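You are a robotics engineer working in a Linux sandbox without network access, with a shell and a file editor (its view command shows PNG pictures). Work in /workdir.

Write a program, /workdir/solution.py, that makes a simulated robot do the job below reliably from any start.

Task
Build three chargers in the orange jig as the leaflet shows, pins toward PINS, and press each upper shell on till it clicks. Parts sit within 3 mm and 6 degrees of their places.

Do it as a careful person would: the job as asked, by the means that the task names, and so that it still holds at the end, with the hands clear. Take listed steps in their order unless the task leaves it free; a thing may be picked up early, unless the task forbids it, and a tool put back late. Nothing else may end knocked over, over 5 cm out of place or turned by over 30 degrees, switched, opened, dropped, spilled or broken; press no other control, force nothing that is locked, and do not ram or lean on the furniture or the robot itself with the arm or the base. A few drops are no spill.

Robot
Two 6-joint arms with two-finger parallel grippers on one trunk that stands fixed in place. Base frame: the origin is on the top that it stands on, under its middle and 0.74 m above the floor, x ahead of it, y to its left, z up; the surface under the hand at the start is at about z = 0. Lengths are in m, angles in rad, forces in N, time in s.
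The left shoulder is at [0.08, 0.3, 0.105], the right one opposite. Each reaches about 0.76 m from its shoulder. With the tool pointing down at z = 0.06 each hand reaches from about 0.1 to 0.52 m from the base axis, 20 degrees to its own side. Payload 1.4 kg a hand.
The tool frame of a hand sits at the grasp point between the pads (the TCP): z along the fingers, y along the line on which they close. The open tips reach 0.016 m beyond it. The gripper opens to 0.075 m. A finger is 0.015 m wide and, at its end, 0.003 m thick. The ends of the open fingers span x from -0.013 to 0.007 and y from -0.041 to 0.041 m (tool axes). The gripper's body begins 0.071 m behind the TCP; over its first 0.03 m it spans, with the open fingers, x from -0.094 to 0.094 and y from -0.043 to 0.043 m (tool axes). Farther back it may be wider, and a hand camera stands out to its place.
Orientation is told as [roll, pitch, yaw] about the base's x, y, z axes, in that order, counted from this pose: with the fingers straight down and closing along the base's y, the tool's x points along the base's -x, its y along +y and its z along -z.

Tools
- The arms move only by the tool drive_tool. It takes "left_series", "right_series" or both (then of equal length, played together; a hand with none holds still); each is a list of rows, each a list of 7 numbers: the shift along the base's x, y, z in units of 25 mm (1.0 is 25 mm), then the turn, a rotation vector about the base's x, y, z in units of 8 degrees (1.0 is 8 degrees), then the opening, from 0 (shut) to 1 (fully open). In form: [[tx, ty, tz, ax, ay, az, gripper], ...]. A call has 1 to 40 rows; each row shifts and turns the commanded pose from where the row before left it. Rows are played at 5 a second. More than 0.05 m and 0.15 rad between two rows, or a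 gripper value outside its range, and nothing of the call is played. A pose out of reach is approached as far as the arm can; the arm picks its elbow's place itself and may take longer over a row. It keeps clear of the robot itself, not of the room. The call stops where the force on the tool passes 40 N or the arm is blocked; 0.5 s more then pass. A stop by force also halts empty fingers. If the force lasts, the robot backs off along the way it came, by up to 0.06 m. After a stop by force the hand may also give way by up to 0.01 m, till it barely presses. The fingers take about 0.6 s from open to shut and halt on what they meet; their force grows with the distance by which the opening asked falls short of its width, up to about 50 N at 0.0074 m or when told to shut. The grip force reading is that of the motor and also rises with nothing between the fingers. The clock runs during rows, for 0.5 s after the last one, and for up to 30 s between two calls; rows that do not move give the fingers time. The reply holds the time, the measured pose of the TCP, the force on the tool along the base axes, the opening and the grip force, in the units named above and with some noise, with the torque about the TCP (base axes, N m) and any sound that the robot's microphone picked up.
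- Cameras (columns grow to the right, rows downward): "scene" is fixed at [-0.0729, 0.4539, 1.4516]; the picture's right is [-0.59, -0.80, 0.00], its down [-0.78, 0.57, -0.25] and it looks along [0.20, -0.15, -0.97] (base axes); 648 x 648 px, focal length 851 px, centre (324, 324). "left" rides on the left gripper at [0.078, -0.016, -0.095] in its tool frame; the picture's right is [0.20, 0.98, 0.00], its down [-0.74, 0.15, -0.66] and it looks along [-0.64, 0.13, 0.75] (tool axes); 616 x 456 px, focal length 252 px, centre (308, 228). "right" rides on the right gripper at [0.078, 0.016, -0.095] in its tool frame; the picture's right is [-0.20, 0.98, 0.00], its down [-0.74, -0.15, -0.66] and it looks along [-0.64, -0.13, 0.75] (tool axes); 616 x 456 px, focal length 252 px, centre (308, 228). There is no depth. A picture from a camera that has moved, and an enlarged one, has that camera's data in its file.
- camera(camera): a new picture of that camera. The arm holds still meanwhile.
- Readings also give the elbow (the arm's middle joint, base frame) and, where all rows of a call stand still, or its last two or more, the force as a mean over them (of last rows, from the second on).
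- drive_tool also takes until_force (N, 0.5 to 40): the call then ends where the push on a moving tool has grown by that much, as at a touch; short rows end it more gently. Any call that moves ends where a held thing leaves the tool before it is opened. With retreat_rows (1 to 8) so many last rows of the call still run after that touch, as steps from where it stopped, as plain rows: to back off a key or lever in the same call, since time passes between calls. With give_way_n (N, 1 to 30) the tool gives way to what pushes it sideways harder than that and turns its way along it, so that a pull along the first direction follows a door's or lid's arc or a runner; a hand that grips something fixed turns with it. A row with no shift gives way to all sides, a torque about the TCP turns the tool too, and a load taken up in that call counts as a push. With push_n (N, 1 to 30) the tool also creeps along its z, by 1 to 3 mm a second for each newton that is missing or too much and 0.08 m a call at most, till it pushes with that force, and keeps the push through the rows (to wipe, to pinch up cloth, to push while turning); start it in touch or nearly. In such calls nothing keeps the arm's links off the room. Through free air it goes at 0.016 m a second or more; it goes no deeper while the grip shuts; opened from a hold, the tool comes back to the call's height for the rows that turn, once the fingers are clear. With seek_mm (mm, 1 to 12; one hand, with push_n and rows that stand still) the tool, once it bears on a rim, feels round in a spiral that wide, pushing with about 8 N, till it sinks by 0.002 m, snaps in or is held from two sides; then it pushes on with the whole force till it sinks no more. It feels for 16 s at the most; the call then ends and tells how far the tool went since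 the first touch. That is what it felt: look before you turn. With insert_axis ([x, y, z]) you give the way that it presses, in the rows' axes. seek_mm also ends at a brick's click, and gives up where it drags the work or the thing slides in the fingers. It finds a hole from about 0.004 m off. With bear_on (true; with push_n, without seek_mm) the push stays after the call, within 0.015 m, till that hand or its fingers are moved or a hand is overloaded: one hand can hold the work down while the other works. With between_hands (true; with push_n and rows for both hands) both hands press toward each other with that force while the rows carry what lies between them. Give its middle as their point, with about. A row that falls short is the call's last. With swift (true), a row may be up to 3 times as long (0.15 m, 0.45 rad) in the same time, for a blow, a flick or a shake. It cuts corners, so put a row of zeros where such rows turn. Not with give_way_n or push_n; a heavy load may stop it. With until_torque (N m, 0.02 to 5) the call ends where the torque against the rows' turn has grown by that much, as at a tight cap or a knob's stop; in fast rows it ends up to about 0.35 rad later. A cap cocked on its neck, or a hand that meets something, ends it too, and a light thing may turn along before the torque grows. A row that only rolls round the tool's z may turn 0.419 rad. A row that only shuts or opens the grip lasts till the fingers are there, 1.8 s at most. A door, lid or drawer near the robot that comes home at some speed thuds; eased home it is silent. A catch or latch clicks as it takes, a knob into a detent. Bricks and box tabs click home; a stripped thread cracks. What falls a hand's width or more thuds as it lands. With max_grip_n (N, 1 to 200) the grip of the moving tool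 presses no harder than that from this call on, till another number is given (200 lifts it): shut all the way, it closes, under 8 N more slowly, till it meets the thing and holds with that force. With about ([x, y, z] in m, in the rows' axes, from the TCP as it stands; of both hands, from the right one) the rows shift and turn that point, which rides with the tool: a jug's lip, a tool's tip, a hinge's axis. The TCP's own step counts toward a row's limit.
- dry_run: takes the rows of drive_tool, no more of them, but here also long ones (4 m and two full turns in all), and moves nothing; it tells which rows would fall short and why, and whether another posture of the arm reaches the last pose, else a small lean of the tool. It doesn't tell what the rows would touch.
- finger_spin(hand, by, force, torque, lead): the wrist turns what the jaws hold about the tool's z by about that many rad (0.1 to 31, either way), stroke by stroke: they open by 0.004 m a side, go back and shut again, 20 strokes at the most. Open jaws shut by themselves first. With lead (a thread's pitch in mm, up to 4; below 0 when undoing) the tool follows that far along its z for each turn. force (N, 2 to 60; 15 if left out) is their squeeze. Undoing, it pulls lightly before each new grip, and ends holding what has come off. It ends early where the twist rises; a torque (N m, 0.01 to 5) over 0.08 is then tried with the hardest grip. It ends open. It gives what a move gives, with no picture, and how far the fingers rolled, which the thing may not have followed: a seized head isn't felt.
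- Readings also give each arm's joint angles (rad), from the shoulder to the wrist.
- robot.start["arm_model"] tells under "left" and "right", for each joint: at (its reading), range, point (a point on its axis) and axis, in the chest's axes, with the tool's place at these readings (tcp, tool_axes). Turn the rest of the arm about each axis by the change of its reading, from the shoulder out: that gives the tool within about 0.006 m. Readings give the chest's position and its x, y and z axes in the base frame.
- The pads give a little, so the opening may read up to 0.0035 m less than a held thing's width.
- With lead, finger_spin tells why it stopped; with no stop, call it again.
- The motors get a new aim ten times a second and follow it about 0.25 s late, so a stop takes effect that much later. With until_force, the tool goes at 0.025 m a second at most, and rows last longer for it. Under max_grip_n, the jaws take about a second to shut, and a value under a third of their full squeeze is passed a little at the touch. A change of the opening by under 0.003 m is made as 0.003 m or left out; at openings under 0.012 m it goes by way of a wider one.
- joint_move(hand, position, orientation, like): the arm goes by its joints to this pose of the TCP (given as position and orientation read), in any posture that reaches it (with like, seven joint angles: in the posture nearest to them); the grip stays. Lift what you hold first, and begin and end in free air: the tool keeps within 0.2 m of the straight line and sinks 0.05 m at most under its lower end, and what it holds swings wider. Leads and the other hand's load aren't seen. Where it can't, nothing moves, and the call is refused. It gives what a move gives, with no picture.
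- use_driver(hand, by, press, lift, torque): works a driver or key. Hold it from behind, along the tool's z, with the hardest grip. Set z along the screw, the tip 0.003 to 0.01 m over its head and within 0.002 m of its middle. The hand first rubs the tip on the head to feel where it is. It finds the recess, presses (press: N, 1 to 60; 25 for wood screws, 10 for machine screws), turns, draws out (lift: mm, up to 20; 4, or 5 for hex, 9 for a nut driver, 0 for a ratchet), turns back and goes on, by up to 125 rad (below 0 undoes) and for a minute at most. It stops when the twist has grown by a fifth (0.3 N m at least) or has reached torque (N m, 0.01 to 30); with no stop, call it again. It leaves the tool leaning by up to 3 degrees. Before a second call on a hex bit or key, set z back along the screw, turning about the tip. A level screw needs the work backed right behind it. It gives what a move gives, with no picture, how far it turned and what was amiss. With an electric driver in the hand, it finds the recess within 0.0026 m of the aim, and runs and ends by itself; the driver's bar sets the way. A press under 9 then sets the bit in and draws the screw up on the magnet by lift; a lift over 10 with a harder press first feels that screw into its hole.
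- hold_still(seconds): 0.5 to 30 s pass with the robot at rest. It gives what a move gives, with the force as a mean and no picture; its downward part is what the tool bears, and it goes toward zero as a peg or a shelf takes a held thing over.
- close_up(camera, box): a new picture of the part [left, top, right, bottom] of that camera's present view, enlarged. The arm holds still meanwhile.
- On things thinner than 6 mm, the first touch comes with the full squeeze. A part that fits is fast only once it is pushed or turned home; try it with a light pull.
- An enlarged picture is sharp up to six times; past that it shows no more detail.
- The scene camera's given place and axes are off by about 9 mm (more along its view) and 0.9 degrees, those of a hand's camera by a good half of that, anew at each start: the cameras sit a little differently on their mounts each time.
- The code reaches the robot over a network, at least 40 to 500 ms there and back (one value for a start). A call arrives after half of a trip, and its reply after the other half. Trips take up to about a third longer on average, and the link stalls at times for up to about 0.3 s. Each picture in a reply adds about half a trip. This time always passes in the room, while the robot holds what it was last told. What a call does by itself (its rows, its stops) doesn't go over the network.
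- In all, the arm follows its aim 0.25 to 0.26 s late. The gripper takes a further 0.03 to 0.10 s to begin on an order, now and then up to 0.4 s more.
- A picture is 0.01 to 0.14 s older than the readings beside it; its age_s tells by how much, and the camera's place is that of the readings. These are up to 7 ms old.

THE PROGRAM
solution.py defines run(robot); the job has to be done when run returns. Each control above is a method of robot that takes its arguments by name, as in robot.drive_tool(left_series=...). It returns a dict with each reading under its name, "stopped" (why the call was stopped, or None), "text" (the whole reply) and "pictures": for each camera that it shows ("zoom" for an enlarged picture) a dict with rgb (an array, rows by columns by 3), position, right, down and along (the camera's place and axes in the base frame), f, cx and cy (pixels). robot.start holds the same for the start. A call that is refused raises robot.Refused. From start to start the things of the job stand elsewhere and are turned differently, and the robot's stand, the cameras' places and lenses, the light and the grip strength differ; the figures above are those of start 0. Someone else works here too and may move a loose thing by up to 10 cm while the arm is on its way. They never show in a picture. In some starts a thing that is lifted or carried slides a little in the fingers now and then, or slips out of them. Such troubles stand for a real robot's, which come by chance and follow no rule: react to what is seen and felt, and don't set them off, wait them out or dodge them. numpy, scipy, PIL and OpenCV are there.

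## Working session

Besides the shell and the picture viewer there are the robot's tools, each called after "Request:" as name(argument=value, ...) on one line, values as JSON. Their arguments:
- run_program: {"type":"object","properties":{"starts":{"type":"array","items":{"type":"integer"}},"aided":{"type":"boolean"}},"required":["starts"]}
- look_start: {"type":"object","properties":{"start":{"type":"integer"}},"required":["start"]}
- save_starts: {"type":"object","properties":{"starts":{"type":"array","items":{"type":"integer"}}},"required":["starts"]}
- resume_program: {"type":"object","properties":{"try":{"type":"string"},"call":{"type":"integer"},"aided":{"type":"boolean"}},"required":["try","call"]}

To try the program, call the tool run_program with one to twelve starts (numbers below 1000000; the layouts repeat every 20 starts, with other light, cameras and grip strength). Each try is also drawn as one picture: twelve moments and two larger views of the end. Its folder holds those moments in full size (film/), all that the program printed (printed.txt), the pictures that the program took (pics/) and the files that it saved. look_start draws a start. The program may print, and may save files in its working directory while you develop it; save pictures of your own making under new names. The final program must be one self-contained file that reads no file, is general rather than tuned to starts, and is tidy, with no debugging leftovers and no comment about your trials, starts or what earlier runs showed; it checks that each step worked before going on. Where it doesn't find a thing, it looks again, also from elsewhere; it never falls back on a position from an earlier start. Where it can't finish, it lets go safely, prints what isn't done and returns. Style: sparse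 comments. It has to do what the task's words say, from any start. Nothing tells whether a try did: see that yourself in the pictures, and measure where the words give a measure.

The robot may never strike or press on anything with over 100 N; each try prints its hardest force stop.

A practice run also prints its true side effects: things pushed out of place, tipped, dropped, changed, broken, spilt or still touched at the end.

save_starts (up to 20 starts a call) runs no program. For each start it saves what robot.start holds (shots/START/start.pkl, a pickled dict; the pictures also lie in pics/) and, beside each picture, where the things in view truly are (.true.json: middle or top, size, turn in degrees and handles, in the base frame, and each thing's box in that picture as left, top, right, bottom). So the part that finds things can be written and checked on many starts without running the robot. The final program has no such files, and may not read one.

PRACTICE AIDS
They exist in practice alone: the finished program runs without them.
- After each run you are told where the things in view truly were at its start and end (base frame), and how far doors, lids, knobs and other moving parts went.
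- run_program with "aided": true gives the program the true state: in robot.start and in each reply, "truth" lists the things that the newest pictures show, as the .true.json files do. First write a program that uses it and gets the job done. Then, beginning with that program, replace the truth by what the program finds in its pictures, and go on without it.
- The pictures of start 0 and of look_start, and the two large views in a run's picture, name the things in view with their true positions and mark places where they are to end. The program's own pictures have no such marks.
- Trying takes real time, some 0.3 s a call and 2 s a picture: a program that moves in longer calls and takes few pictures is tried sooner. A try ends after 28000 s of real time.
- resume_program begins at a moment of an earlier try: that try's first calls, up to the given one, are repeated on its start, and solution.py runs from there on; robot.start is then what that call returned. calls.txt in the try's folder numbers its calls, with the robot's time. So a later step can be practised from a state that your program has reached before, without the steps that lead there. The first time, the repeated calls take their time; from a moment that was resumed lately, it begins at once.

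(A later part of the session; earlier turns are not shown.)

```bash
cd /workdir && cat src/a_geometry.py src/b_things.py src/c_vision.py
```

```text
"""Builds three chargers in the jig, steering each part by the hand's camera.

Lengths are in mm and poses are 4 x 4 matrices. A part's frame has its origin under its middle and x toward PINS.
"""
import itertools
from dataclasses import dataclass

import cv2
import numpy as np
from scipy.optimize import linear_sum_assignment
from scipy.spatial import ConvexHull
from scipy.spatial.transform import Rotation as Rot


class Trouble(Exception):
    """A step didn't work out."""


class Replan(Exception):
    """A part lies otherwise than was planned for."""


# ---------------------------------------------------------------- geometry

def pose(p=(0, 0, 0), turn=(0, 0, 0)):
    T = np.eye(4)
    T[:3, :3] = cv2.Rodrigues(np.array(turn, float))[0]
    T[:3, 3] = p
    return T


def flat(x, y, z, yaw=0):
    return pose((x, y, z), (0, 0, yaw))


def frame(metres, axes):
    return pose(np.array(metres) * 1000, Rot.from_matrix(np.transpose(axes)).as_rotvec())


def inv(T):
    M = np.eye(4)
    M[:3, :3] = T[:3, :3].T
    M[:3, 3] = -T[:3, :3].T @ T[:3, 3]
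    return M


def put(T, pts):
    return np.asarray(pts, float) @ T[:3, :3].T + T[:3, 3]


def twist(T):
    return np.r_[T[:3, 3], Rot.from_matrix(T[:3, :3]).as_rotvec()]


def shift_between(A, B):
    """The shift and the turn, along the base's axes, that take A to B."""
    return np.r_[B[:3, 3] - A[:3, 3], twist(B @ inv(A))[3:]]


def raised(T, height):
    return flat(0, 0, height) @ T


def yaw_of(T):
    return float(np.arctan2(T[1, 0] - T[0, 1], T[0, 0] + T[1, 1]))


def apart(A, B):
    return float(np.linalg.norm((A - B)[:2, 3]))


def unit(v):
    return v / (np.linalg.norm(v, axis=-1, keepdims=True) + 1e-12)


def box(xs, ys, zs):
    return list(itertools.product(xs, ys, zs))


def span(half, step):
    return step * np.arange(-(half // step), half // step + 1)


def slopes(f, size):
    """The derivatives of f at zero, one column for each of its numbers."""
    return np.column_stack([(f(1e-4 * d) - f(-1e-4 * d)) / 2e-4 for d in np.eye(size)])


class Solid:
    """A convex piece with its rough colours; `bevel` is how far its top and bottom edges are broken."""

    def __init__(self, pts, top, side=None, bevel=(0, 0), track=True):
        pts = np.array(pts, float)
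        hull = ConvexHull(pts)
        self.pts = pts[hull.vertices]
        self.planes = hull.equations[np.unique(hull.equations.round(4) + 0.0, axis=0, return_index=True)[1]]
        self.top, self.side = np.array(top), np.array(side or top)
        on = np.abs(self.pts @ self.planes[:, :3].T + self.planes[:, 3]) < 0.01
        self.edges = []
        for a, b in itertools.combinations(range(len(self.planes)), 2):
            ends = self.pts[on[:, a] & on[:, b]]
            lean = self.planes[a, 2] + self.planes[b, 2]
            if len(ends) == 2 and (lean > 0.9 if track == "top" else track):
                broken = bevel[0] if lean > 0.9 else bevel[1] if lean < -0.9 else 0
                self.edges.append(np.r_[ends[0], ends[1], self.planes[a, :3], self.planes[b, :3], broken])

    def shade(self, upward):
        return self.side + np.clip(upward, 0, 1)[:, None] * (self.top - self.side)


class Shape:
    def __init__(self, solids):
        self.solids = solids
        self.pts = np.vstack([s.pts for s in solids])
        self.edges = np.array([e for s in solids for e in s.edges])
        self.centre = (self.pts.min(0) + self.pts.max(0)) / 2
        self.size = np.ptp(self.pts, axis=0)
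        self.balls = np.array([np.r_[s.pts.mean(0), np.linalg.norm(s.pts - s.pts.mean(0), axis=1).max()]
                               for s in solids])

    def cast(self, eye, rays, up):
        """Depth and colour of what each unit ray hits first."""
        depth, colour = np.full(len(rays), np.inf), np.zeros((len(rays), 3))
        to = self.balls[:, :3] - eye
        near = (to ** 2).sum(1) - np.maximum(rays @ to.T, 0) ** 2 < self.balls[:, 3] ** 2
        for k in np.flatnonzero(near.any(0)):
            solid, i = self.solids[k], np.flatnonzero(near[:, k])
            slope = rays[i] @ solid.planes[:, :3].T
            slope[np.abs(slope) < 1e-9] = 1e-9
            t = -(solid.planes[:, :3] @ eye + solid.planes[:, 3]) / slope
            enter = np.where(slope < 0, t, -np.inf)
            first = enter.max(1)
            hit = (first < np.where(slope > 0, t, np.inf).min(1)) & (first > 0) & (first < depth[i])
            depth[i[hit]], colour[i[hit]] = first[hit], solid.shade(solid.planes[enter.argmax(1)[hit], :3] @ up)
        return depth, colour


# ---------------------------------------------------------------- the things

GROUND, DARK, WHITE, GREY = (48, 78, 66), (45, 44, 43), (215, 215, 210), (125, 125, 122)
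MAT, TRAY = (45, 120, 78), (50, 55, 65)
TRAY_FLOOR, JIG_TOP, BAYS = 4, 12, (78, 0, -78)
FINGERTIP = 16
FINGERS_DOWN = pose(turn=(0, np.pi, 0))


def ring(u, v, radius):
    return [(u + radius * np.cos(a), v + radius * np.sin(a)) for a in (np.arange(10) + 0.5) * np.pi / 5]


def upright(outline, heights):
    return [(x, y, z) for x, y in outline for z in heights]


def jig_shape():
    solids = [Solid(box((-72, 77.8), (-117.9, 117.9), (-JIG_TOP, 0)), (200, 100, 50), (120, 60, 30), (1, 1))]
    post = [(0, 0), (4, 0), (4, 15.8), (1.6, 15.8), (0, 12.8)]
    for bay, sx, sy in box(BAYS, (-1, 1), (-1, 1)):
        for pts in ([(sx * x, bay + sy * (23.5 + u), z) for u, z in post for x in (40, 60)],
                    [(sx * (56 + u), bay + sy * y, z) for u, z in post for y in (16.5, 23.5)]):
            solids.append(Solid(pts, (40, 40, 42), (25, 25, 27)))
    return Shape(solids)


def lower_shape():
    wall, height = (WHITE, GREY, (0.2, 0.2)), (0, 10)
    solids = [Solid(box((-36, 36), (-16, 16), (2, 2.1)), (185, 185, 182), GREY, track=False),
              Solid(box((-53.5, 53.5), (-21.3, 21.3), (0, 2)), GREY, track=False)]
    for s in (-1, 1):
        solids += [Solid(box((-55.6, 55.6), (s * 21.3, s * 23.15), height), *wall),
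                   Solid(box((s * 53.2, s * 55.6), (-21.3, 21.3), height), *wall),
                   Solid(box((40.3, 53.2), (s * 16.2, s * 21.3), height), WHITE, GREY, track="top"),
                   Solid(box((-53.2, -40.3), (s * 10, s * 21.3), height), WHITE, GREY, track="top"),
                   Solid(box((s * 38.8, s * 40.3), (-21.3, 21.3), (0, 7.8)), WHITE, GREY, track=False)]
    return Shape(solids)


def board_shape():
    blue, metal = (40, 110, 210), (165, 170, 185)
    cans = [(-31.15, 9.75, 15, 3.45, (30, 120, 105)), (26.6, -2.35, 17.6, 3.3, (60, 50, 65)),
            (20.4, -12.85, 17.8, 3.3, (60, 50, 65))]
    marked = [(box((-38, 38), (-20, 20), (0, 1.6)), (205, 190, 125), (90, 85, 50)),
              (box((-15.3, -0.65), (-11.25, 5.05), (14.8, 15.8)), DARK),
              (box((-12.9, -2.5), (-8.4, 2.3), (15.8, 16)), (240, 230, 110)),
              (box((12.6, 18.8), (-4.75, 4.75), (1.6, 4.9)), DARK),
              (box((-10, -3.6), (11.6, 16.3), (1.6, 4.9)), DARK)]
    marked += [(upright(ring(x, y, 1.03 * r), (z - 0.05, z)), metal) for x, y, z, r, _ in cans]
    plain = [(box((-16.3, 0), (-12, 5.8), (1.6, 14.8)), (110, 110, 55)), (box((-20, 4), (-10.7, 4.7), (1.6, 4)), DARK),
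             (box((-11, 2.5), (-17.3, -14.5), (1.6, 9.5)), blue), (box((-32.5, -26.5), (-1, 2), (1.6, 9)), blue),
             (upright(ring(15.1, 9.7, 2.3), (1.6, 10.7)), (60, 70, 80))]
    plain += [(upright(ring(x, y, r + 1.4), (1.6, z - 0.05)), colour) for x, y, z, r, colour in cans]
    return Shape([Solid(*piece, track="top") for piece in marked] + [Solid(*piece, track=False) for piece in plain])


def pin_shape():
    solids = [Solid(box((-5.8, 5.8), (-16, 16), (0, 20)), (125, 125, 132), (80, 78, 78), (0.5, 1.2))]
    for s in (-1, 1):
        solids += [Solid(box((-4, 2.07), (s * 7.43, s * 11.54), (20, 20.2)), (130, 95, 30)),
                   Solid([(x, y, z) for y, z in ring(s * 9.5, 12, 1.7) for x in (5.8, 24.5)], (135, 135, 135))]
    return Shape(solids)


def port_shape():
    return Shape([Solid(box((-5.8, 5.8), (-9, 9), (0, 19.9)), (55, 105, 185), (28, 58, 120), (0.5, 1.2)),
                  Solid(box((-8.3, -5.8), (-6.94, 6.94), (7.9, 13.5)), (130, 135, 150), (20, 20, 20), track=False),
                  Solid(box((-8.35, -8), (-5.8, 5.8), (9.7, 13.5)), (135, 135, 135), track=False)])


def shield_shape():
    legs = [Solid(box((-11.85, 11.85), (s * 18.6, s * 19.85), (0, 15.5)), GROUND, track=False) for s in (-1, 1)]
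    return Shape([Solid(box((-11.85, 11.85), (-19.85, 19.85), (15.5, 17)), (140, 140, 140), GROUND, track="top")] + legs)


def upper_shape():
    arrow = upright([(-43, 0), (-32.3, 8.9), (-32.3, -8.9)], (17, 17.05))
    return Shape([Solid(box((-55.55, 55.55), (-23.05, 23.05), (0, 17)), WHITE, GREY, (0.3, 0)),
                  Solid(arrow, (50, 95, 195), track="top")])


def finger_shape(opening):
    levels = [(FINGERTIP, (7, -4.8), (0, 2.95)), (-9, (6.5, -26.5), (0.5, 7.4)), (-48, (6.8, -59.4), (3.2, 22.9))]
    solids = [Solid(box((-60, 12), (-opening / 2 - 28, opening / 2 + 28), (-100, -48)), DARK, track=False)]
    for s in (-1, 1):
        cuts = [box(xs, [s * (opening / 2 + y) for y in ys], [z]) for z, xs, ys in levels]
        solids += [Solid(cuts[0] + cuts[1], DARK), Solid(cuts[1] + cuts[2], DARK)]
    return Shape(solids)


@dataclass(eq=False)
class Kind:
    name: str
    shape: Shape
    seat: tuple     # its origin in the lower shell's frame
    entry: float    # how far over its seat it meets its guides
    drop: float     # how far over its seat it may be let go
    tips: tuple     # where the fingertips go
    width: float
    unlike: float   # how much a picture of it may differ from its rough colours
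    tint: tuple = (1, 0, 0)

    @property
    def weights(self):
        """How much an error in each of the six ways counts over its seat."""
        return np.array([1, 1, 0.5, 25, 25, max(25, self.shape.size[0] / 2)]) / 0.7


LOWER = Kind("lower shell", lower_shape(), (0, 0, 0), 15.8, 5, (0, 0, 2), 46.3, 0.26)
BOARD = Kind("board", board_shape(), (0, 0, 3.5), 6.5, 3.2, (-7, -3, 11.6), 17.8, 0.34)
PIN = Kind("pin block", pin_shape(), (46.6, 0, 2), 8, 4, (-1, 0, 10), 32, 0.21)
PORT = Kind("port block", port_shape(), (-46.6, 0, 2), 8, 4, (-1, 0, 10), 18, 0.28, (-0.5, -0.5, 1))
SHIELD = Kind("heat shield", shield_shape(), (-7.2, 0, 5.1), 5, 2.6, (0, 0, 7.5), 40, 0.18)
UPPER = Kind("upper shell", upper_shape(), (0, 0, 10.7), 5.1, 4.4, (0, 0, 3), 46.1, 0.2)
STEPS = (LOWER, BOARD, PIN, PORT, SHIELD, UPPER)


@dataclass(eq=False)
class Thing:
    shape: Shape
    at: np.ndarray
    kind: Kind = None
    home: np.ndarray = None   # where it last stood
    fallen: bool = False


def corners(thing, margin=0):
    return np.vstack([put(thing.at, thing.shape.pts) + d for d in box((-margin, margin), (-margin, margin), [0])])


def lowest(thing, at):
    return put(at, thing.shape.pts)[:, 2].min()


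def covers(thing, at):
    return (np.abs(put(inv(thing.at), at[:3, 3]) - thing.shape.centre)[:2] < thing.shape.size[:2] / 2 + 3).all()



# ---------------------------------------------------------------- vision

# How far a pose may be off in each of its six ways.
RESTING = (8, 8, 2.5, 0.012, 0.012, 0.1)
ASTRAY = (8, 8, 5, 0.02, 0.02, 0.1)
FIRM = (1, 0.5, 1, 0.006, 0.015, 0.008)
SLID = (3, 0.5, 3, 0.012, 0.05, 0.012)
FALLEN = (4, 3, 4, 0.15, 0.12, 0.08)


def tone(rgb):
    return np.log(np.maximum(rgb, 0) + 20.0)


def greenish(rgb):
    return (rgb[..., 1] > 1.35 * rgb[..., 0] + 3) & (rgb[..., 1] > 1.15 * rgb[..., 2])


@dataclass
class Fit:
    at: np.ndarray
    doubt: np.ndarray   # covariance of a shift and turn in the thing's own frame
    share: float        # of the expected edge points, how many were found
    count: int

    @property
    def evidence(self):
        return (self.share - 0.5) * self.count


class View:
    """A picture, the camera's pose, and the things that are expected in it."""

    def __init__(self, raw, camera=None, things=()):
        self.smooth = cv2.GaussianBlur(np.asarray(raw["rgb"], np.float32), (0, 0), 0.7)
        self.f = raw["f"]
        self.centre = np.array([raw["cx"], raw["cy"]]) - 0.5
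        self.size = np.array(self.smooth.shape[1::-1])
        self.told = frame(raw["position"], [raw["right"], raw["down"], raw["along"]])
        self.camera = self.told if camera is None else camera
        self.things = list(things)
        self.gradients = {}

    def project(self, pts):
        pts = put(inv(self.camera), pts)
        return self.f * pts[..., :2] / np.maximum(pts[..., 2:], 1e-3) + self.centre

    def rays(self, uv):
        rays = np.concatenate([(uv - self.centre) / self.f, np.ones(uv.shape[:-1] + (1,))], -1)
        return unit(rays) @ self.camera[:3, :3].T

    def onto(self, uv, height):
        """Where pixels lie on a level plane."""
        rays, eye = self.rays(uv), self.camera[:3, 3]
        return eye + rays * (height - eye[2]) / np.minimum(rays[..., 2:], -0.05)

    def scale(self, at):
        return self.f / np.linalg.norm((at - self.camera)[:3, 3])

    def gap(self, thing, A, B):
        """How far a thing at one pose shows from itself at another, across the line of sight."""
        return np.ptp([self.project(put(at, thing.shape.pts)) for at in (A, B)], axis=0).max() / self.scale(A)

    def inside(self, uv, margin=0):
        return ((uv >= margin) & (uv <= self.size - 1 - margin)).all(-1)

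    def sample(self, uv):
        return cv2.remap(self.smooth, uv.astype(np.float32), None, cv2.INTER_LINEAR, borderMode=cv2.BORDER_REPLICATE)

    def colours(self, pts):
        """The colours at points, and which of them are in the picture."""
        uv = self.project(pts)
        return self.sample(uv.reshape(-1, uv.shape[-2], 2)).reshape(pts.shape), self.inside(uv)

    def trace(self, things, uv):
        """Depth, colour and the number of the thing that each pixel should show."""
        rays = self.rays(uv)
        depth, owner = np.full(len(rays), 1e4), np.full(len(rays), -1)
        colour = np.tile(np.array(GROUND, float), (len(rays), 1))
        for k, thing in enumerate(things):
            d, c = thing.shape.cast(put(inv(thing.at), self.camera[:3, 3]), rays @ thing.at[:3, :3], thing.at[2, :3])
            hit = d < depth
            depth[hit], colour[hit], owner[hit] = d[hit], c[hit], k
        return depth, colour, owner

    def unlikeness(self, thing, at):
        """How much the picture differs from a thing's colours at a pose; more than one if it is mostly hidden."""
        uv = self.project(put(at, thing.shape.pts))
        blur = 1.3 * self.scale(at) * 40 / np.ptp(uv, axis=0)
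        uv = np.dstack(np.meshgrid(*np.linspace(uv.min(0), uv.max(0), 40).T))
        whole = self.trace([Thing(thing.shape, at)], uv.reshape(-1, 2))[2] == 0
        _, colour, owner = self.trace(self.with_thing(thing, at), uv.reshape(-1, 2))
        seen = self.inside(uv) & (owner == 0).reshape(40, 40)
        if seen.sum() <= 0.4 * whole.sum():
            return 2
        soft = lambda rgb: cv2.GaussianBlur(rgb * seen[..., None], (0, 0), blur[0], sigmaY=blur[1])[seen]
        weight = soft(np.ones((40, 40, 3)))
        error = tone(soft(self.sample(uv)) / weight) - tone(soft(colour.reshape(40, 40, 3)) / weight)
        red, green, blue = error.mean(0)
        return np.linalg.norm([error.std(0).mean(), 0.25 * (green + 0.2), 0.2 * (red - blue)])

    def shows(self, part, fit):
        return fit.share > 0.7 and fit.count >= 20 and self.unlikeness(part, fit.at) < part.kind.unlike

    def with_thing(self, thing, at):
        return [Thing(thing.shape, at)] + [t for t in self.things if t is not thing]

    def edge_points(self, shape, at, gap):
        """Points along the edges that face the camera, their normals in the picture, and their edges' numbers."""
        eye = put(inv(at), self.camera[:3, 3])
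        a, b, n1, n2, bevel = np.split(shape.edges, [3, 6, 9, 12], axis=1)
        f1, f2 = ((eye - a) * n1).sum(1), ((eye - a) * n2).sum(1)
        reach = np.linalg.norm(np.cross(unit(b - a), eye - a), axis=1)
        ahead = inv(self.camera) @ at
        seen = (np.maximum(f1, f2) > 0) & (put(ahead, a)[:, 2] > 10) & (put(ahead, b)[:, 2] > 10)
        # A broken edge shows at its outer line against the background, else at its lower line.
        inward = np.where(np.minimum(f1, f2) > 0.05 * reach, n1[:, 2] > n2[:, 2], np.abs(f1) > np.abs(f2))
        shift = -bevel * np.where(inward[:, None], n1, n2)
        a, b = (a + shift)[seen], (b + shift)[seen]
        along = self.project(put(at, b)) - self.project(put(at, a))
        count = ((np.linalg.norm(along, axis=1) - 2) // gap).clip(0, 150).astype(int)
        edge = np.repeat(np.arange(len(a)), count)
        t = (np.arange(len(edge)) - np.repeat(np.cumsum(count) - count, count) + 0.7) / (count[edge] + 0.4)
        pts = a[edge] + t[:, None] * (b - a)[edge]
        keep = self.inside(self.project(put(at, pts)), 4)
        return pts[keep], unit(along[edge])[keep] @ [[0, 1], [-1, 0]], edge[keep]

    def edges(self, thing, at, gap=None):
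        """The edge points of a thing that would show at this pose, with the step in tone across each."""
        gap = gap or np.clip(thing.shape.size.max() * self.scale(at) / 10, 3, 6)
        pts, normal, edge = self.edge_points(thing.shape, at, gap)
        uv, far = self.project(put(at, pts)), np.linalg.norm(put(at, pts) - self.camera[:3, 3], axis=1)
        aside = 1.2 + 0.5 * self.f / far[:, None]
        sides = np.vstack([uv - aside * normal, uv + aside * normal])
        depth, colour, owner = self.trace(self.with_thing(thing, at), sides)
        depth, colour, owner = depth.reshape(2, -1), colour.reshape(2, -1, 3), owner.reshape(2, -1)
        slack = 1.5 + 4 * aside[:, 0] * far / self.f
        mine = ((owner == 0) & (np.abs(depth - far) < slack)).any(0) & (depth.min(0) > far - slack)
        step = tone(colour[1]) - tone(colour[0])
        keep = mine & (np.linalg.norm(step, axis=1) > 0.3)
        return pts[keep], normal[keep], step[keep], edge[keep]

    def hits(self, uv, normal, step, reach):
        """The offsets along each normal at which the expected step peaks, and their quality from 0 to 1."""
        offsets = np.arange(-reach - 1.5, reach + 1.6, 0.5)
        line = uv[:, None] + offsets[:, None] * normal[:, None]
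        along = (normal @ [[0, 1], [-1, 0]])[:, None]
        colour = sum(self.sample(line + s * along) for s in (-2.2, -0.7, 0.7, 2.2)) / 4
        before, after = colour[:, :-4], colour[:, 4:]
        change, way = (after - before) / ((before + after) / 2 + 20), unit(step)[:, None]
        strength = (change * way).sum(2)
        strength = np.minimum(strength, 2 * strength - 0.5 * np.linalg.norm(change, axis=2))
        slope = ((after - before) * way).sum(2)
        left, mid, right = slope[:, :-2], slope[:, 1:-1], slope[:, 2:]
        peak = (mid > left) & (mid >= right) & (mid > 3)
        quality = np.where(peak, strength[:, 1:-1] / (0.12 + 0.2 * np.linalg.norm(step, axis=1)[:, None]), 0).clip(0)
        at = offsets[3:-3] + 0.25 * (left - right) / np.where(peak, left - 2 * mid + right, -1)
        best = np.argsort(-quality, axis=1)[:, :3]
        quality = np.take_along_axis(quality, best, 1)
        quality = quality / np.maximum(quality[:, :1], 1)
        return np.take_along_axis(at, best, 1), np.where(quality > 0.15, quality, 0)

    def fit(self, thing, at, slack, reaches=(7, 4, 2)):
        """Moves a thing from `at` till its edges lie on those pictured; `slack` is its doubt in each of six ways."""
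        x, prior = np.zeros(6), np.diag(1 / np.square(slack))
        for reach in reaches:
            T = at @ pose(x[:3], x[3:])
            pts, normal, step, edge = self.edges(thing, T)
            if len(pts) < 6:
                return Fit(at, np.linalg.inv(prior), 0, 0)
            offsets, quality = self.hits(self.project(put(T, pts)), normal, step, reach)
            J = slopes(lambda d: (self.project(put(T @ pose(d[:3], d[3:]), pts)) * normal).sum(1), 6)
            # The errors along one edge are alike, so a long edge counts for less than its points.
            worth = np.minimum(1, (4 / np.bincount(edge)[edge]) ** 0.5)
            for blur in np.geomspace(0.6 * reach, max(0.6, 0.2 * reach), 7):
                like = quality * np.exp(-0.5 * (offsets / blur) ** 2)
                miss = (like * offsets).sum(1) / (like.sum(1) + 1e-9)
                weight = worth * like.sum(1) / (like.sum(1) + 0.15) / blur ** 2
                H = prior + J.T @ (J * weight[:, None])
                change = np.linalg.solve(H, J.T @ (weight * miss) - prior @ x)
                x, offsets = x + change, offsets - (J @ change)[:, None]
        found = np.minimum(1, 2 * (quality * (np.abs(offsets) < 1.2)).max(1))
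        return Fit(at @ pose(x[:3], x[3:]), np.linalg.inv(H), float(found.mean()), len(pts))

    def scores(self, thing, at, poses, blur):
        """How well the edges that show at one pose fit the picture under each of many poses near it."""
        if blur not in self.gradients:
            soft = tone(cv2.GaussianBlur(self.smooth, (0, 0), blur))
            self.gradients[blur] = np.dstack([cv2.Sobel(soft, cv2.CV_32F, *d) for d in ((1, 0), (0, 1))]) * blur / 3
        pts, normal, step, _ = self.edges(thing, at, gap=3 * blur)
        size = np.linalg.norm(step, axis=1, keepdims=True)
        probe = (normal[:, :, None] * unit(step)[:, None]).reshape(-1, 6) / (0.12 + 0.2 * size)
        scores = []
        for some in np.array_split(poses, len(poses) // 1000 + 1):
            uv = self.project(pts @ some[:, :3, :3].transpose(0, 2, 1) + some[:, None, :3, 3])
            ok = self.inside(uv)
            column, row = np.rint(uv * ok[..., None]).astype(int).transpose(2, 0, 1)
            seen = np.einsum("nkc,kc->nk", self.gradients[blur][row, column], probe.astype(np.float32))
            scores.append((np.tanh(seen) * ok).sum(1) / (len(pts) + 5))
        return np.concatenate(scores)

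    def best_fit(self, thing, groups, slack, blur, most=3):
        """Fits a thing from the likeliest of many poses, which come in groups of similar ones."""
        ranked = []
        for poses in groups:
            scores = self.scores(thing, poses[len(poses) // 2], poses, blur)
            ranked.append((scores.max(), poses[scores.argmax()]))
        ranked.sort(key=lambda entry: -entry[0])
        fits = [self.fit(thing, at, slack, (2.5 * blur, 4, 2)) for _, at in ranked[:most]]
        return max(fits, key=lambda fit: fit.evidence)

    def search(self, thing, at, slack, spread, headings=(0,)):
        """Finds a thing that lies within `spread` of a pose and within 15 degrees of one of the headings."""
        blur = float(np.clip(round(2 * self.scale(at)) / 2, 1, 4))
        step = 1.5 * blur / self.scale(at)
        shifts = np.array([flat(x, y, 0) for x, y, _ in box(span(spread, step), span(spread, step), [0])]) - np.eye(4)
        turns = span(0.27, min(0.13, 3 * step / thing.shape.size.max()))
        groups = [np.concatenate([at @ flat(0, 0, 0, h + turn) + shifts for turn in turns]) for h in headings]
        return self.best_fit(thing, groups, slack, blur, most=4)

    def sweep(self, thing, heading=0):
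        """Finds a big thing from a camera whose own pose is far off."""
        steps = span(0.24, 0.015)
        swings = np.array([self.camera @ pose(turn=s) @ inv(self.camera) for s in box(steps, steps, [0])])
        ray = (thing.at - self.camera)[:3, 3]
        groups = [np.concatenate([swings @ pose(far * ray) @ thing.at @ flat(0, 0, 0, heading + yaw)
                                  for yaw in span(0.11, 0.035)]) for far in (-0.06, 0, 0.06)]
        return self.best_fit(thing, groups, (20, 20, 20, 0.1, 0.1, 0.1), blur=3)

    def slid(self, part, spread, tilt):
        """Fits a part that may have slid and pitched between the fingers."""
        about = pose(part.kind.tips)
        shifts = [pose(s) @ about for s in box(span(spread, 1.5), [0], span(spread, 1.5))]
        groups = [np.array([part.at @ s @ pose(turn=(0, t, 0)) @ inv(about) for s in shifts]) for t in span(tilt, 0.08)]
        return self.best_fit(part, groups, SLID, blur=3)

    def on_level(self, thing, height):
        """Fits a thing that stands level at a known height, which pins down how far off it is."""
        top = thing.shape.centre * [1, 1, 2]
        middle = self.onto(self.project(put(thing.at, top)), height + top[2])
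        at = flat(*middle, yaw_of(thing.at)) @ pose(-top)
        return self.fit(thing, at, (1.5, 1, 0.1, 0.003, 0.003, 0.02), (5, 3, 2))

    def patches(self, kind):
        """Poses of the patches that stand out in a kind's tint and have about its size."""
        bright = tone(self.smooth) @ np.array(kind.tint, np.float32)
        length, breadth, height = kind.shape.size
        eye, found = self.camera[:3, 3], []
        for level in np.linspace(np.median(bright), bright.max(), 12)[1:-1]:
            for outline in cv2.findContours((bright > level).astype(np.uint8), cv2.RETR_LIST, cv2.CHAIN_APPROX_SIMPLE)[0]:
                if cv2.contourArea(outline) < 20:
                    continue
                pts = self.onto(outline[:, 0].astype(float), TRAY_FLOOR + 0.6 * height)
                (x, y), sides, _ = cv2.minAreaRect(pts[:, :2].astype(np.float32))
                slant = np.hypot(x - eye[0], y - eye[1]) / eye[2]
                extra = np.sort(sides) - np.sort([length, breadth])
                fits = (extra < 8 + height * slant).all() and max(sides) > 0.8 * max(length, breadth) and extra[0] > -22
                if fits and slant < 1.8 and all(apart(flat(x, y, 0), other) > 5 for other in found):
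                    found.append(flat(x, y, TRAY_FLOOR))
        return found

    def strays(self, thing, spread):
        """Places near a thing's last pose that show its colour rather than those of the known things, best first."""
        u, v = np.meshgrid(span(spread, 1.5), span(spread, 1.5))
        uv = self.project(put(flat(*thing.at[:2, 3], 20, yaw_of(thing.at)), np.dstack([u, v, 0 * u])))
        rgb, uv = self.sample(uv).reshape(-1, 3), uv.reshape(-1, 2)
        _, expected, owner = self.trace(self.things, uv)
        expected[owner < 0] = np.where(greenish(rgb)[:, None], MAT, TRAY)[owner < 0]
        seen = tone(rgb) - np.median((tone(rgb) - tone(expected))[self.inside(uv)], axis=0)
        off = lambda colour: np.linalg.norm(seen - tone(colour), axis=1).clip(0.2, 0.9)
        gain = off(expected) - np.min([off(solid.top) for solid in thing.shape.solids], axis=0)
        gain = (gain.clip(-0.1) * self.inside(uv)).reshape(u.shape)
        length, breadth = thing.shape.size[:2] / 6
        soft = lambda k: cv2.GaussianBlur(gain, (0, 0), k * length, sigmaY=k * breadth, borderType=cv2.BORDER_CONSTANT)
        gain = (soft(1) - 0.7 * soft(2.5)).ravel()
        for _ in range(3):
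            k = gain.argmax()
            if gain[k] > 0.02:
                yield uv[k]
            gain[np.hypot((u - u.flat[k]) / length, (v - v.flat[k]) / breadth).ravel() < 3] = 0

    def leaning(self, thing, pixel, heights):
        """Fits a thing whose middle shows near a pixel and that has turned by up to 60 degrees since its last pose."""
        shape, longest = thing.shape, thing.shape.size.max()
        step = np.clip(longest / 12, 2, 5)
        steps, fine = span(0.25 * longest, step), min(0.125, 3 * step / longest)
        middles = np.array([self.onto(pixel, z) + (x, y, 0) for x, y, z in box(steps, steps, heights)])
        shifts = np.array([pose(middle) for middle in middles]) - np.eye(4)
        turned = lambda turn: pose(turn=turn) @ flat(0, 0, 0, yaw_of(thing.at)) @ pose(-shape.centre)
        turns = [turn for turn in np.array(box(*[span(1, 3 * fine)] * 3)) if np.linalg.norm(turn) < 1]
        groups = (np.concatenate([turned(turn + tweak) + shifts for tweak in box(*[(-fine, 0, fine)] * 3)]) for turn in turns)
        blur = round(step * self.scale(pose(middles[0])) / 1.5)
        return self.polish(thing, self.best_fit(thing, groups, FALLEN, blur, most=20))

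    def polish(self, thing, fit):
        """Starts a fit anew from poses all round it, and keeps the best that stays above the table."""
        kicks = np.vstack([np.diag(FALLEN), -np.diag(FALLEN)])
        for _ in range(3):
            fits = [self.fit(thing, fit.at @ pose(kick[:3], kick[3:]), FALLEN, (10, 5, 2)) for kick in kicks]
            fit = max(fits + [fit], key=lambda f: f.evidence + 2 * min(0, lowest(thing, f.at) + 2))
        return fit
```

```bash
cd /workdir && cat src/d_arm.py
```

```text
# ---------------------------------------------------------------- the arms

class Chain:
    """An arm's kinematics, from the model that the robot gives at the start."""

    JOINTS = [0, 1, 3, 4, 5, 6]

    def __init__(self, model, chest):
        self.rest = np.array(model["at"])[self.JOINTS]
        self.low, self.high = np.array(model["range"])[self.JOINTS].T
        self.points = put(chest, np.array(model["point"])[self.JOINTS] * 1000)
        self.axes = unit(np.array(model["axis"])[self.JOINTS]) @ chest[:3, :3].T
        self.tool = chest @ frame(model["tcp"], model["tool_axes"])

    def forward(self, q):
        """The tool's pose, and how each joint shifts and turns it."""
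        T, spots = np.eye(4), []
        for point, axis, angle in zip(self.points, self.axes, q - self.rest):
            spots.append((put(T, point), T[:3, :3] @ axis))
            step = pose(turn=axis * angle)
            step[:3, 3] = point - step[:3, :3] @ point
            T = T @ step
        T = T @ self.tool
        points, axes = np.array(spots).transpose(1, 0, 2)
        return T, np.vstack([np.cross(axes, T[:3, 3] - points).T, axes.T])

    def solve(self, goal, q, offset=0):
        """Joint angles for a tool pose, and by how much they miss it; the joints truly stand `offset` further."""
        weight = np.array([1, 1, 1, 200, 200, 200])
        for _ in range(25):
            T, J = self.forward(q + offset)
            miss = shift_between(T, goal) * weight
            if np.linalg.norm(miss) < 0.01:
                break
            J = J * weight[:, None]
            step = np.linalg.solve(J.T @ J + 30 * np.eye(6), J.T @ miss)
            q = np.clip(q + step / max(1, 2.5 * np.abs(step).max()), self.low, self.high)
        return q, np.linalg.norm(miss)


class Arm:
    """Moves a hand to true poses, learning how its readings err and how its joints trail their aim."""

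    # Errors of the readings: the base's shift, the tool's shift, the joints' offsets, the joints' play.
    DOUBT = np.r_[12, 12, 1.5, 2, 2, 2, 0.025, 0.015, 0.02, 0.04, 0.04, 0.04, 0.003, 0.002, 0.002, 0.003, 0.003, 0.003]
    FRICTION = np.array([4, 11, 7, 5, 6, 6]) / 1000
    SCATTER = np.array([1.3, 2.8, 3.2, 2.8, 2, 2]) / 1000
    TRAVEL, SQUEEZE = 80, 32

    def __init__(self, robot, name):
        self.robot, self.name = robot, name
        start = robot.start
        self.chain = Chain(start["arm_model"][name], frame(start["chest position"], start["chest axes"]))
        self.base = self.chain.points[0] * [1, 1, 0]
        self.error, self.doubt = np.zeros(18), np.diag(self.DOUBT ** 2)
        self.sag = self.sag_aloft = np.zeros(6)
        self.friction = self.FRICTION
        self.q = self.q_seen = self.chain.rest
        self.held = self.hold = self.grip = None
        self.clicked, self.clear = False, {}
        self.take(start)
        self.aim, self.opening = self.q, min(self.width, 75)
        self.mount = inv(self.read) @ View(start["pictures"][name]).told

    def call(self, control, **arguments):
        try:
            return getattr(self.robot, control)(**arguments)
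        except self.robot.Refused as refusal:
            raise Trouble(f"{control} was refused: {refusal}") from refusal

    def take(self, reply):
        self.reply = reply
        turn = Rot.from_euler("xyz", reply[self.name + "_orientation"]).as_rotvec()
        self.read = pose(np.array(reply[self.name + "_position"]) * 1000, turn) @ FINGERS_DOWN
        self.q = self.chain.solve(self.read, np.array(reply[self.name + "_joint angles"])[Chain.JOINTS])[0]
        self.width = reply[self.name + "_width"] * 1000
        self.clicked |= any(line.startswith("heard") and ("snap" in line or "click" in line)
                            for line in reply.get("text", "").splitlines())
        if self.held:
            self.held.at = self.tool() @ self.grip

    def holds(self):
        return self.held is not None and -4 < self.width - self.held.kind.width < 2

    def regrip(self, at, play=(20, 1.2, 20, 0.03, 1, 0.015)):
        """Notes where the held part is, as far as the fingers, which keep it square, allow for that."""
        off = twist(self.hold @ inv(self.tool()) @ at).clip(np.negative(play), play)
        self.grip = inv(self.hold) @ pose(off[:3], off[3:])
        self.held.at = self.tool() @ self.grip

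    def tool(self, change=0):
        e = self.error + change
        return pose(e[:3]) @ self.chain.forward(self.q + e[6:12] + e[12:])[0] @ pose(e[3:6])

    def joints_for(self, goal, near=None):
        e = self.error
        if near is None:
            near = np.array([-self.bearing(goal), 0.5, 1.3, 1.3, np.pi / 2, 0])
        return self.chain.solve(pose(-e[:3]) @ goal @ pose(-e[3:6]), near, e[6:12] + e[12:])

    def bearing(self, T):
        return np.arctan2(T[1, 3] - self.base[1], T[0, 3] - self.base[0])

    def reaches(self, goal):
        """Whether the hand gets to a pose with some room to spare, and to travel height over it."""
        outward = np.array([np.cos(self.bearing(goal)), np.sin(self.bearing(goal)), 0])
        inner, aloft = pose(-12 * outward) @ goal, raised(goal, self.TRAVEL - goal[2, 3])
        for T in (pose(15 * outward) @ goal, inner, aloft):
            q, miss = self.joints_for(T)
            if miss > 0.5 or (np.minimum(q - self.chain.low, self.chain.high - q) < 0.06).any():
                return False
        if apart(goal, pose(self.base)) > 290 and goal[0, 3] > 210:
            return True
        key = np.rint(goal[:3] * [10, 10, 10, 0.2]).astype(int).tobytes()
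        if key not in self.clear:
            path = self.line(aloft, 120) + [self.joints_for(inner)[0]]
            reply = self.call("dry_run", **{self.name + "_series": self.rows(path, split=False)})
            self.clear[key] = "robot's body" not in reply["text"]
        return self.clear[key]

    def learn(self, thing_at, fit, ways=slice(6)):
        """Corrects the readings by a thing of known pose that was fitted from the present camera pose."""
        in_tool = inv(self.tool()) @ fit.at
        miss = lambda change: twist(inv(self.tool(change) @ in_tool) @ thing_at)[ways]
        noise = (fit.doubt + np.diag([0.1, 0.1, 0.1, 0.001, 0.001, 0.001]) ** 2)[ways, ways]
        change = np.zeros(18)
        for _ in range(2):
            H = slopes(lambda d: miss(change + d), 18)
            gain = self.doubt @ H.T @ np.linalg.inv(H @ self.doubt @ H.T + noise)
            change = gain @ (H @ change - miss(change))
        self.error, self.doubt = self.error + change, self.doubt - gain @ H @ self.doubt

    def picture(self, focus=None):
        """A view through the hand's camera, enlarged on the points given."""
        kept = np.r_[np.ones(12), 0.8 * np.exp(-np.abs(self.q - self.q_seen).max() / 0.2) * np.ones(6)]
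        self.error, self.q_seen = kept * self.error, self.q
        self.doubt = self.doubt * np.outer(kept, kept) + np.diag((1.0002 - kept ** 2) * self.DOUBT ** 2)
        if focus is None:
            raw = self.call("camera", camera=self.name)["pictures"][self.name]
        else:
            whole = View(self.robot.start["pictures"][self.name], self.tool() @ self.mount)
            uv = whole.project(focus)
            half = whole.size / 2 * np.clip(((np.ptp(uv, axis=0) + 30) / whole.size).max(), 0.4, 1)
            middle = np.clip((uv.min(0) + uv.max(0)) / 2, half, whole.size - half)
            corners = [int(round(v)) for v in np.r_[middle - half, middle + half]]
            raw = self.call("close_up", camera=self.name, box=corners)["pictures"]["zoom"]
        return View(raw, self.tool() @ self.mount, [Thing(finger_shape(self.width), self.tool())])

    def calibrate(self):
        """Finds how the camera sits on the hand from the outline of the fingers; tells whether they showed well."""
        for opening, shift in ((75, 6), (30, 1), (75, 0.5)):
            self.open(opening)
            view = self.picture(put(self.tool(), box((7, -20), (-48, 48), (FINGERTIP, -25))))
            fingers = view.things[0]
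            steps = span(2.5 * shift, 1.5)
            shifts = box(steps, steps, [0])
            groups = [np.array([pose(view.camera[:3, :3] @ np.add(s, (0, 0, z))) @ fingers.at for s in shifts])
                      for z in span(2 * shift, 3)]
            fit = view.best_fit(fingers, groups, [shift] * 3 + [0.004] * 3, blur=3)
            if fit.share < 0.65:
                return False
            self.mount = inv(fit.at) @ view.camera
        return True

    def rows(self, path, split=True):
        """The rows that take the aim through joint angles."""
        rows, last = [], self.chain.forward(self.aim)[0]
        for q in path:
            T = self.chain.forward(q)[0]
            step = shift_between(last, T)
            parts = 1 + split * int(max(np.linalg.norm(step[:3]) / 45, np.linalg.norm(step[3:]) / 0.14))
            rows += [np.r_[step[:3] / 25 / parts, np.degrees(step[3:]) / 8 / parts, self.opening / 75].tolist()] * parts
            last = T
        return rows

    def play(self, path, opening=None, **options):
        """Drives the aim through joint angles and then sets the fingers."""
        path = np.clip(path, self.chain.low + 0.01, self.chain.high - 0.01)
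        rows = self.rows(path)
        self.aim, self.opening = path[-1], self.opening if opening is None else opening
        rows.append([0] * 6 + [self.opening / 75])
        short = False
        for first in range(0, len(rows), 40):
            self.take(self.call("drive_tool", **{self.name + "_series": rows[first:first + 40]}, **options))
            short |= "out of reach" in self.reply["text"]
            if self.reply["stopped"]:
                self.aim = self.q
                raise Trouble(f"the {self.name} arm {self.reply['stopped']}")
        if short:
            self.aim = self.q + self.sag
            if np.linalg.norm(shift_between(self.read, self.chain.forward(path[-1])[0])) > 25:
                raise Trouble(f"the {self.name} arm fell short")

    def reach_for(self, q, joints=True, via=(), free=True):
        """Moves the chosen joints to q, aiming beyond it by their friction."""
        start = self.q
        way = np.sign(q - (via[-1] if len(via) else start)) * joints
        aim = np.where(joints, q + self.sag + way * self.friction, start + self.sag)
        self.play([v + self.sag for v in via] + [aim])
        if free:
            short = np.clip((q - self.q) * joints, -0.015, 0.015)
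            self.sag = np.clip(self.sag + 0.35 * short, -0.04, 0.04)
            self.friction = np.clip(self.friction + 0.1 * way * short, 0.4 * self.FRICTION, 2.5 * self.FRICTION)

    def line(self, goal, speed, start=None):
        """Joint angles on the way to a pose, swinging round the arm's base; `speed` is in mm a row."""
        q = self.q if start is None else start
        ends = [self.chain.forward(j)[0] for j in (q, self.joints_for(goal)[0])]
        bearings = [self.bearing(T) for T in ends]
        A, B = [flat(0, 0, 0, -b) @ pose(-self.base) @ T for b, T in zip(bearings, ends)]
        step, swing = shift_between(A, B), bearings[1] - bearings[0]
        yaws = [yaw_of(T @ FINGERS_DOWN) for T in (A, B)]
        lean = twist(inv(flat(0, 0, 0, -yaws[0]) @ A) @ flat(0, 0, 0, -yaws[1]) @ B)[3:]
        length = np.linalg.norm(np.r_[step[:3], swing * max(A[0, 3], B[0, 3]), 250 * np.diff(yaws), 250 * lean])
        path = []
        for t in np.linspace(0, 1, int(1.3 * length / speed) + 2)[1:]:
            t = t - 0.6 * np.sin(2 * np.pi * t) / (2 * np.pi)
            T = flat(0, 0, 0, t * (yaws[1] - yaws[0])) @ A @ pose(turn=t * lean)
            T[:3, 3] = A[:3, 3] + t * step[:3]
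            q = self.chain.solve(flat(*self.base, bearings[0] + t * swing) @ T, q)[0]
            path.append(q)
        return path

    def go(self, goal, speed=6, free=True):
        path = self.line(goal, speed)
        self.reach_for(path[-1], via=path[:-1], free=free)

    def travel(self, goal):
        """Goes up to travel height, across, and down to the goal."""
        path = [self.q]
        if self.tool()[2, 3] < self.TRAVEL - 5:
            path += self.line(raised(self.tool(), self.TRAVEL - self.tool()[2, 3]), 14)
        path += self.line(raised(goal, max(0, self.TRAVEL - goal[2, 3])), 28, path[-1])
        if goal[2, 3] < self.TRAVEL:
            path += self.line(goal, 12, path[-1])
        self.reach_for(path[-1], via=path[1:-1])
        self.sag_aloft = self.sag

    def miss(self, goal, point):
        return shift_between(self.tool() @ point, goal @ point)

    def nudge(self, goal, point, weights, free=True):
        """A small step toward a pose, by those joints that promise the least error at `point` of the tool."""
        if np.linalg.norm(self.miss(goal, point) * [1, 1, 1, 100, 100, 100]) > 20:
            return self.go(goal, free=free)
        T, J = self.chain.forward(self.q)
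        J[:3] += np.cross(J[3:].T, T[:3, :3] @ point[:3, 3]).T
        J, miss = J * np.array(weights)[:, None], self.miss(goal, point) * weights
        options = []
        for joints in np.array(list(itertools.product((False, True), repeat=6)))[1:]:
            step = np.linalg.lstsq(J * joints, miss, rcond=None)[0]
            scatter = np.square(J * joints * self.SCATTER).sum()
            options.append((np.square(J @ step - miss).sum() + scatter, step, joints))
        _, step, joints = min(options, key=lambda option: option[0])
        rest = shift_between(self.tool(np.pad(step, 6)) @ point, goal @ point) * weights
        self.reach_for(self.q + step + np.linalg.lstsq(J * joints, rest, rcond=None)[0], joints, free=free)

    def settle(self, goal, point, weights, tries=6, free=True):
        """Nudges till the weighted error is under one."""
        for _ in range(tries):
            if np.linalg.norm(self.miss(goal, point) * weights) < 1:
                break
            self.nudge(goal, point, weights, free)

    def creep(self, goal, point, weights):
        """Goes down to a pose in short steps, each corrected sideways, unless something holds the hand up."""
        depth = max(0, -self.miss(goal, point)[2])
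        for height in np.linspace(depth, 0, int(depth / 3.2) + 2)[1:]:
            self.nudge(raised(goal, height), point, weights * [1, 1, 2, 2, 2, 1], free=False)
            if self.miss(raised(goal, height), point)[2] < -6:
                break

    def press(self, force):
        """Pushes down, harder step by step, till it clicks or the push reaches `force`, and lifts off."""
        top = self.chain.forward(self.aim)[0]
        below = lambda depth: self.chain.solve(raised(top, -depth), self.aim)[0]
        for depth in range(20, 100, 6):
            self.play([below(depth)] * 3)
            if self.clicked or self.reply[self.name + "_force"][2] > force:
                break
        self.play([below(d) for d in np.linspace(depth, -12, 8)])

    def open(self, opening):
        if abs(opening - self.opening) > 1:
            self.play([self.q + self.sag], opening, max_grip_n=self.SQUEEZE)
```

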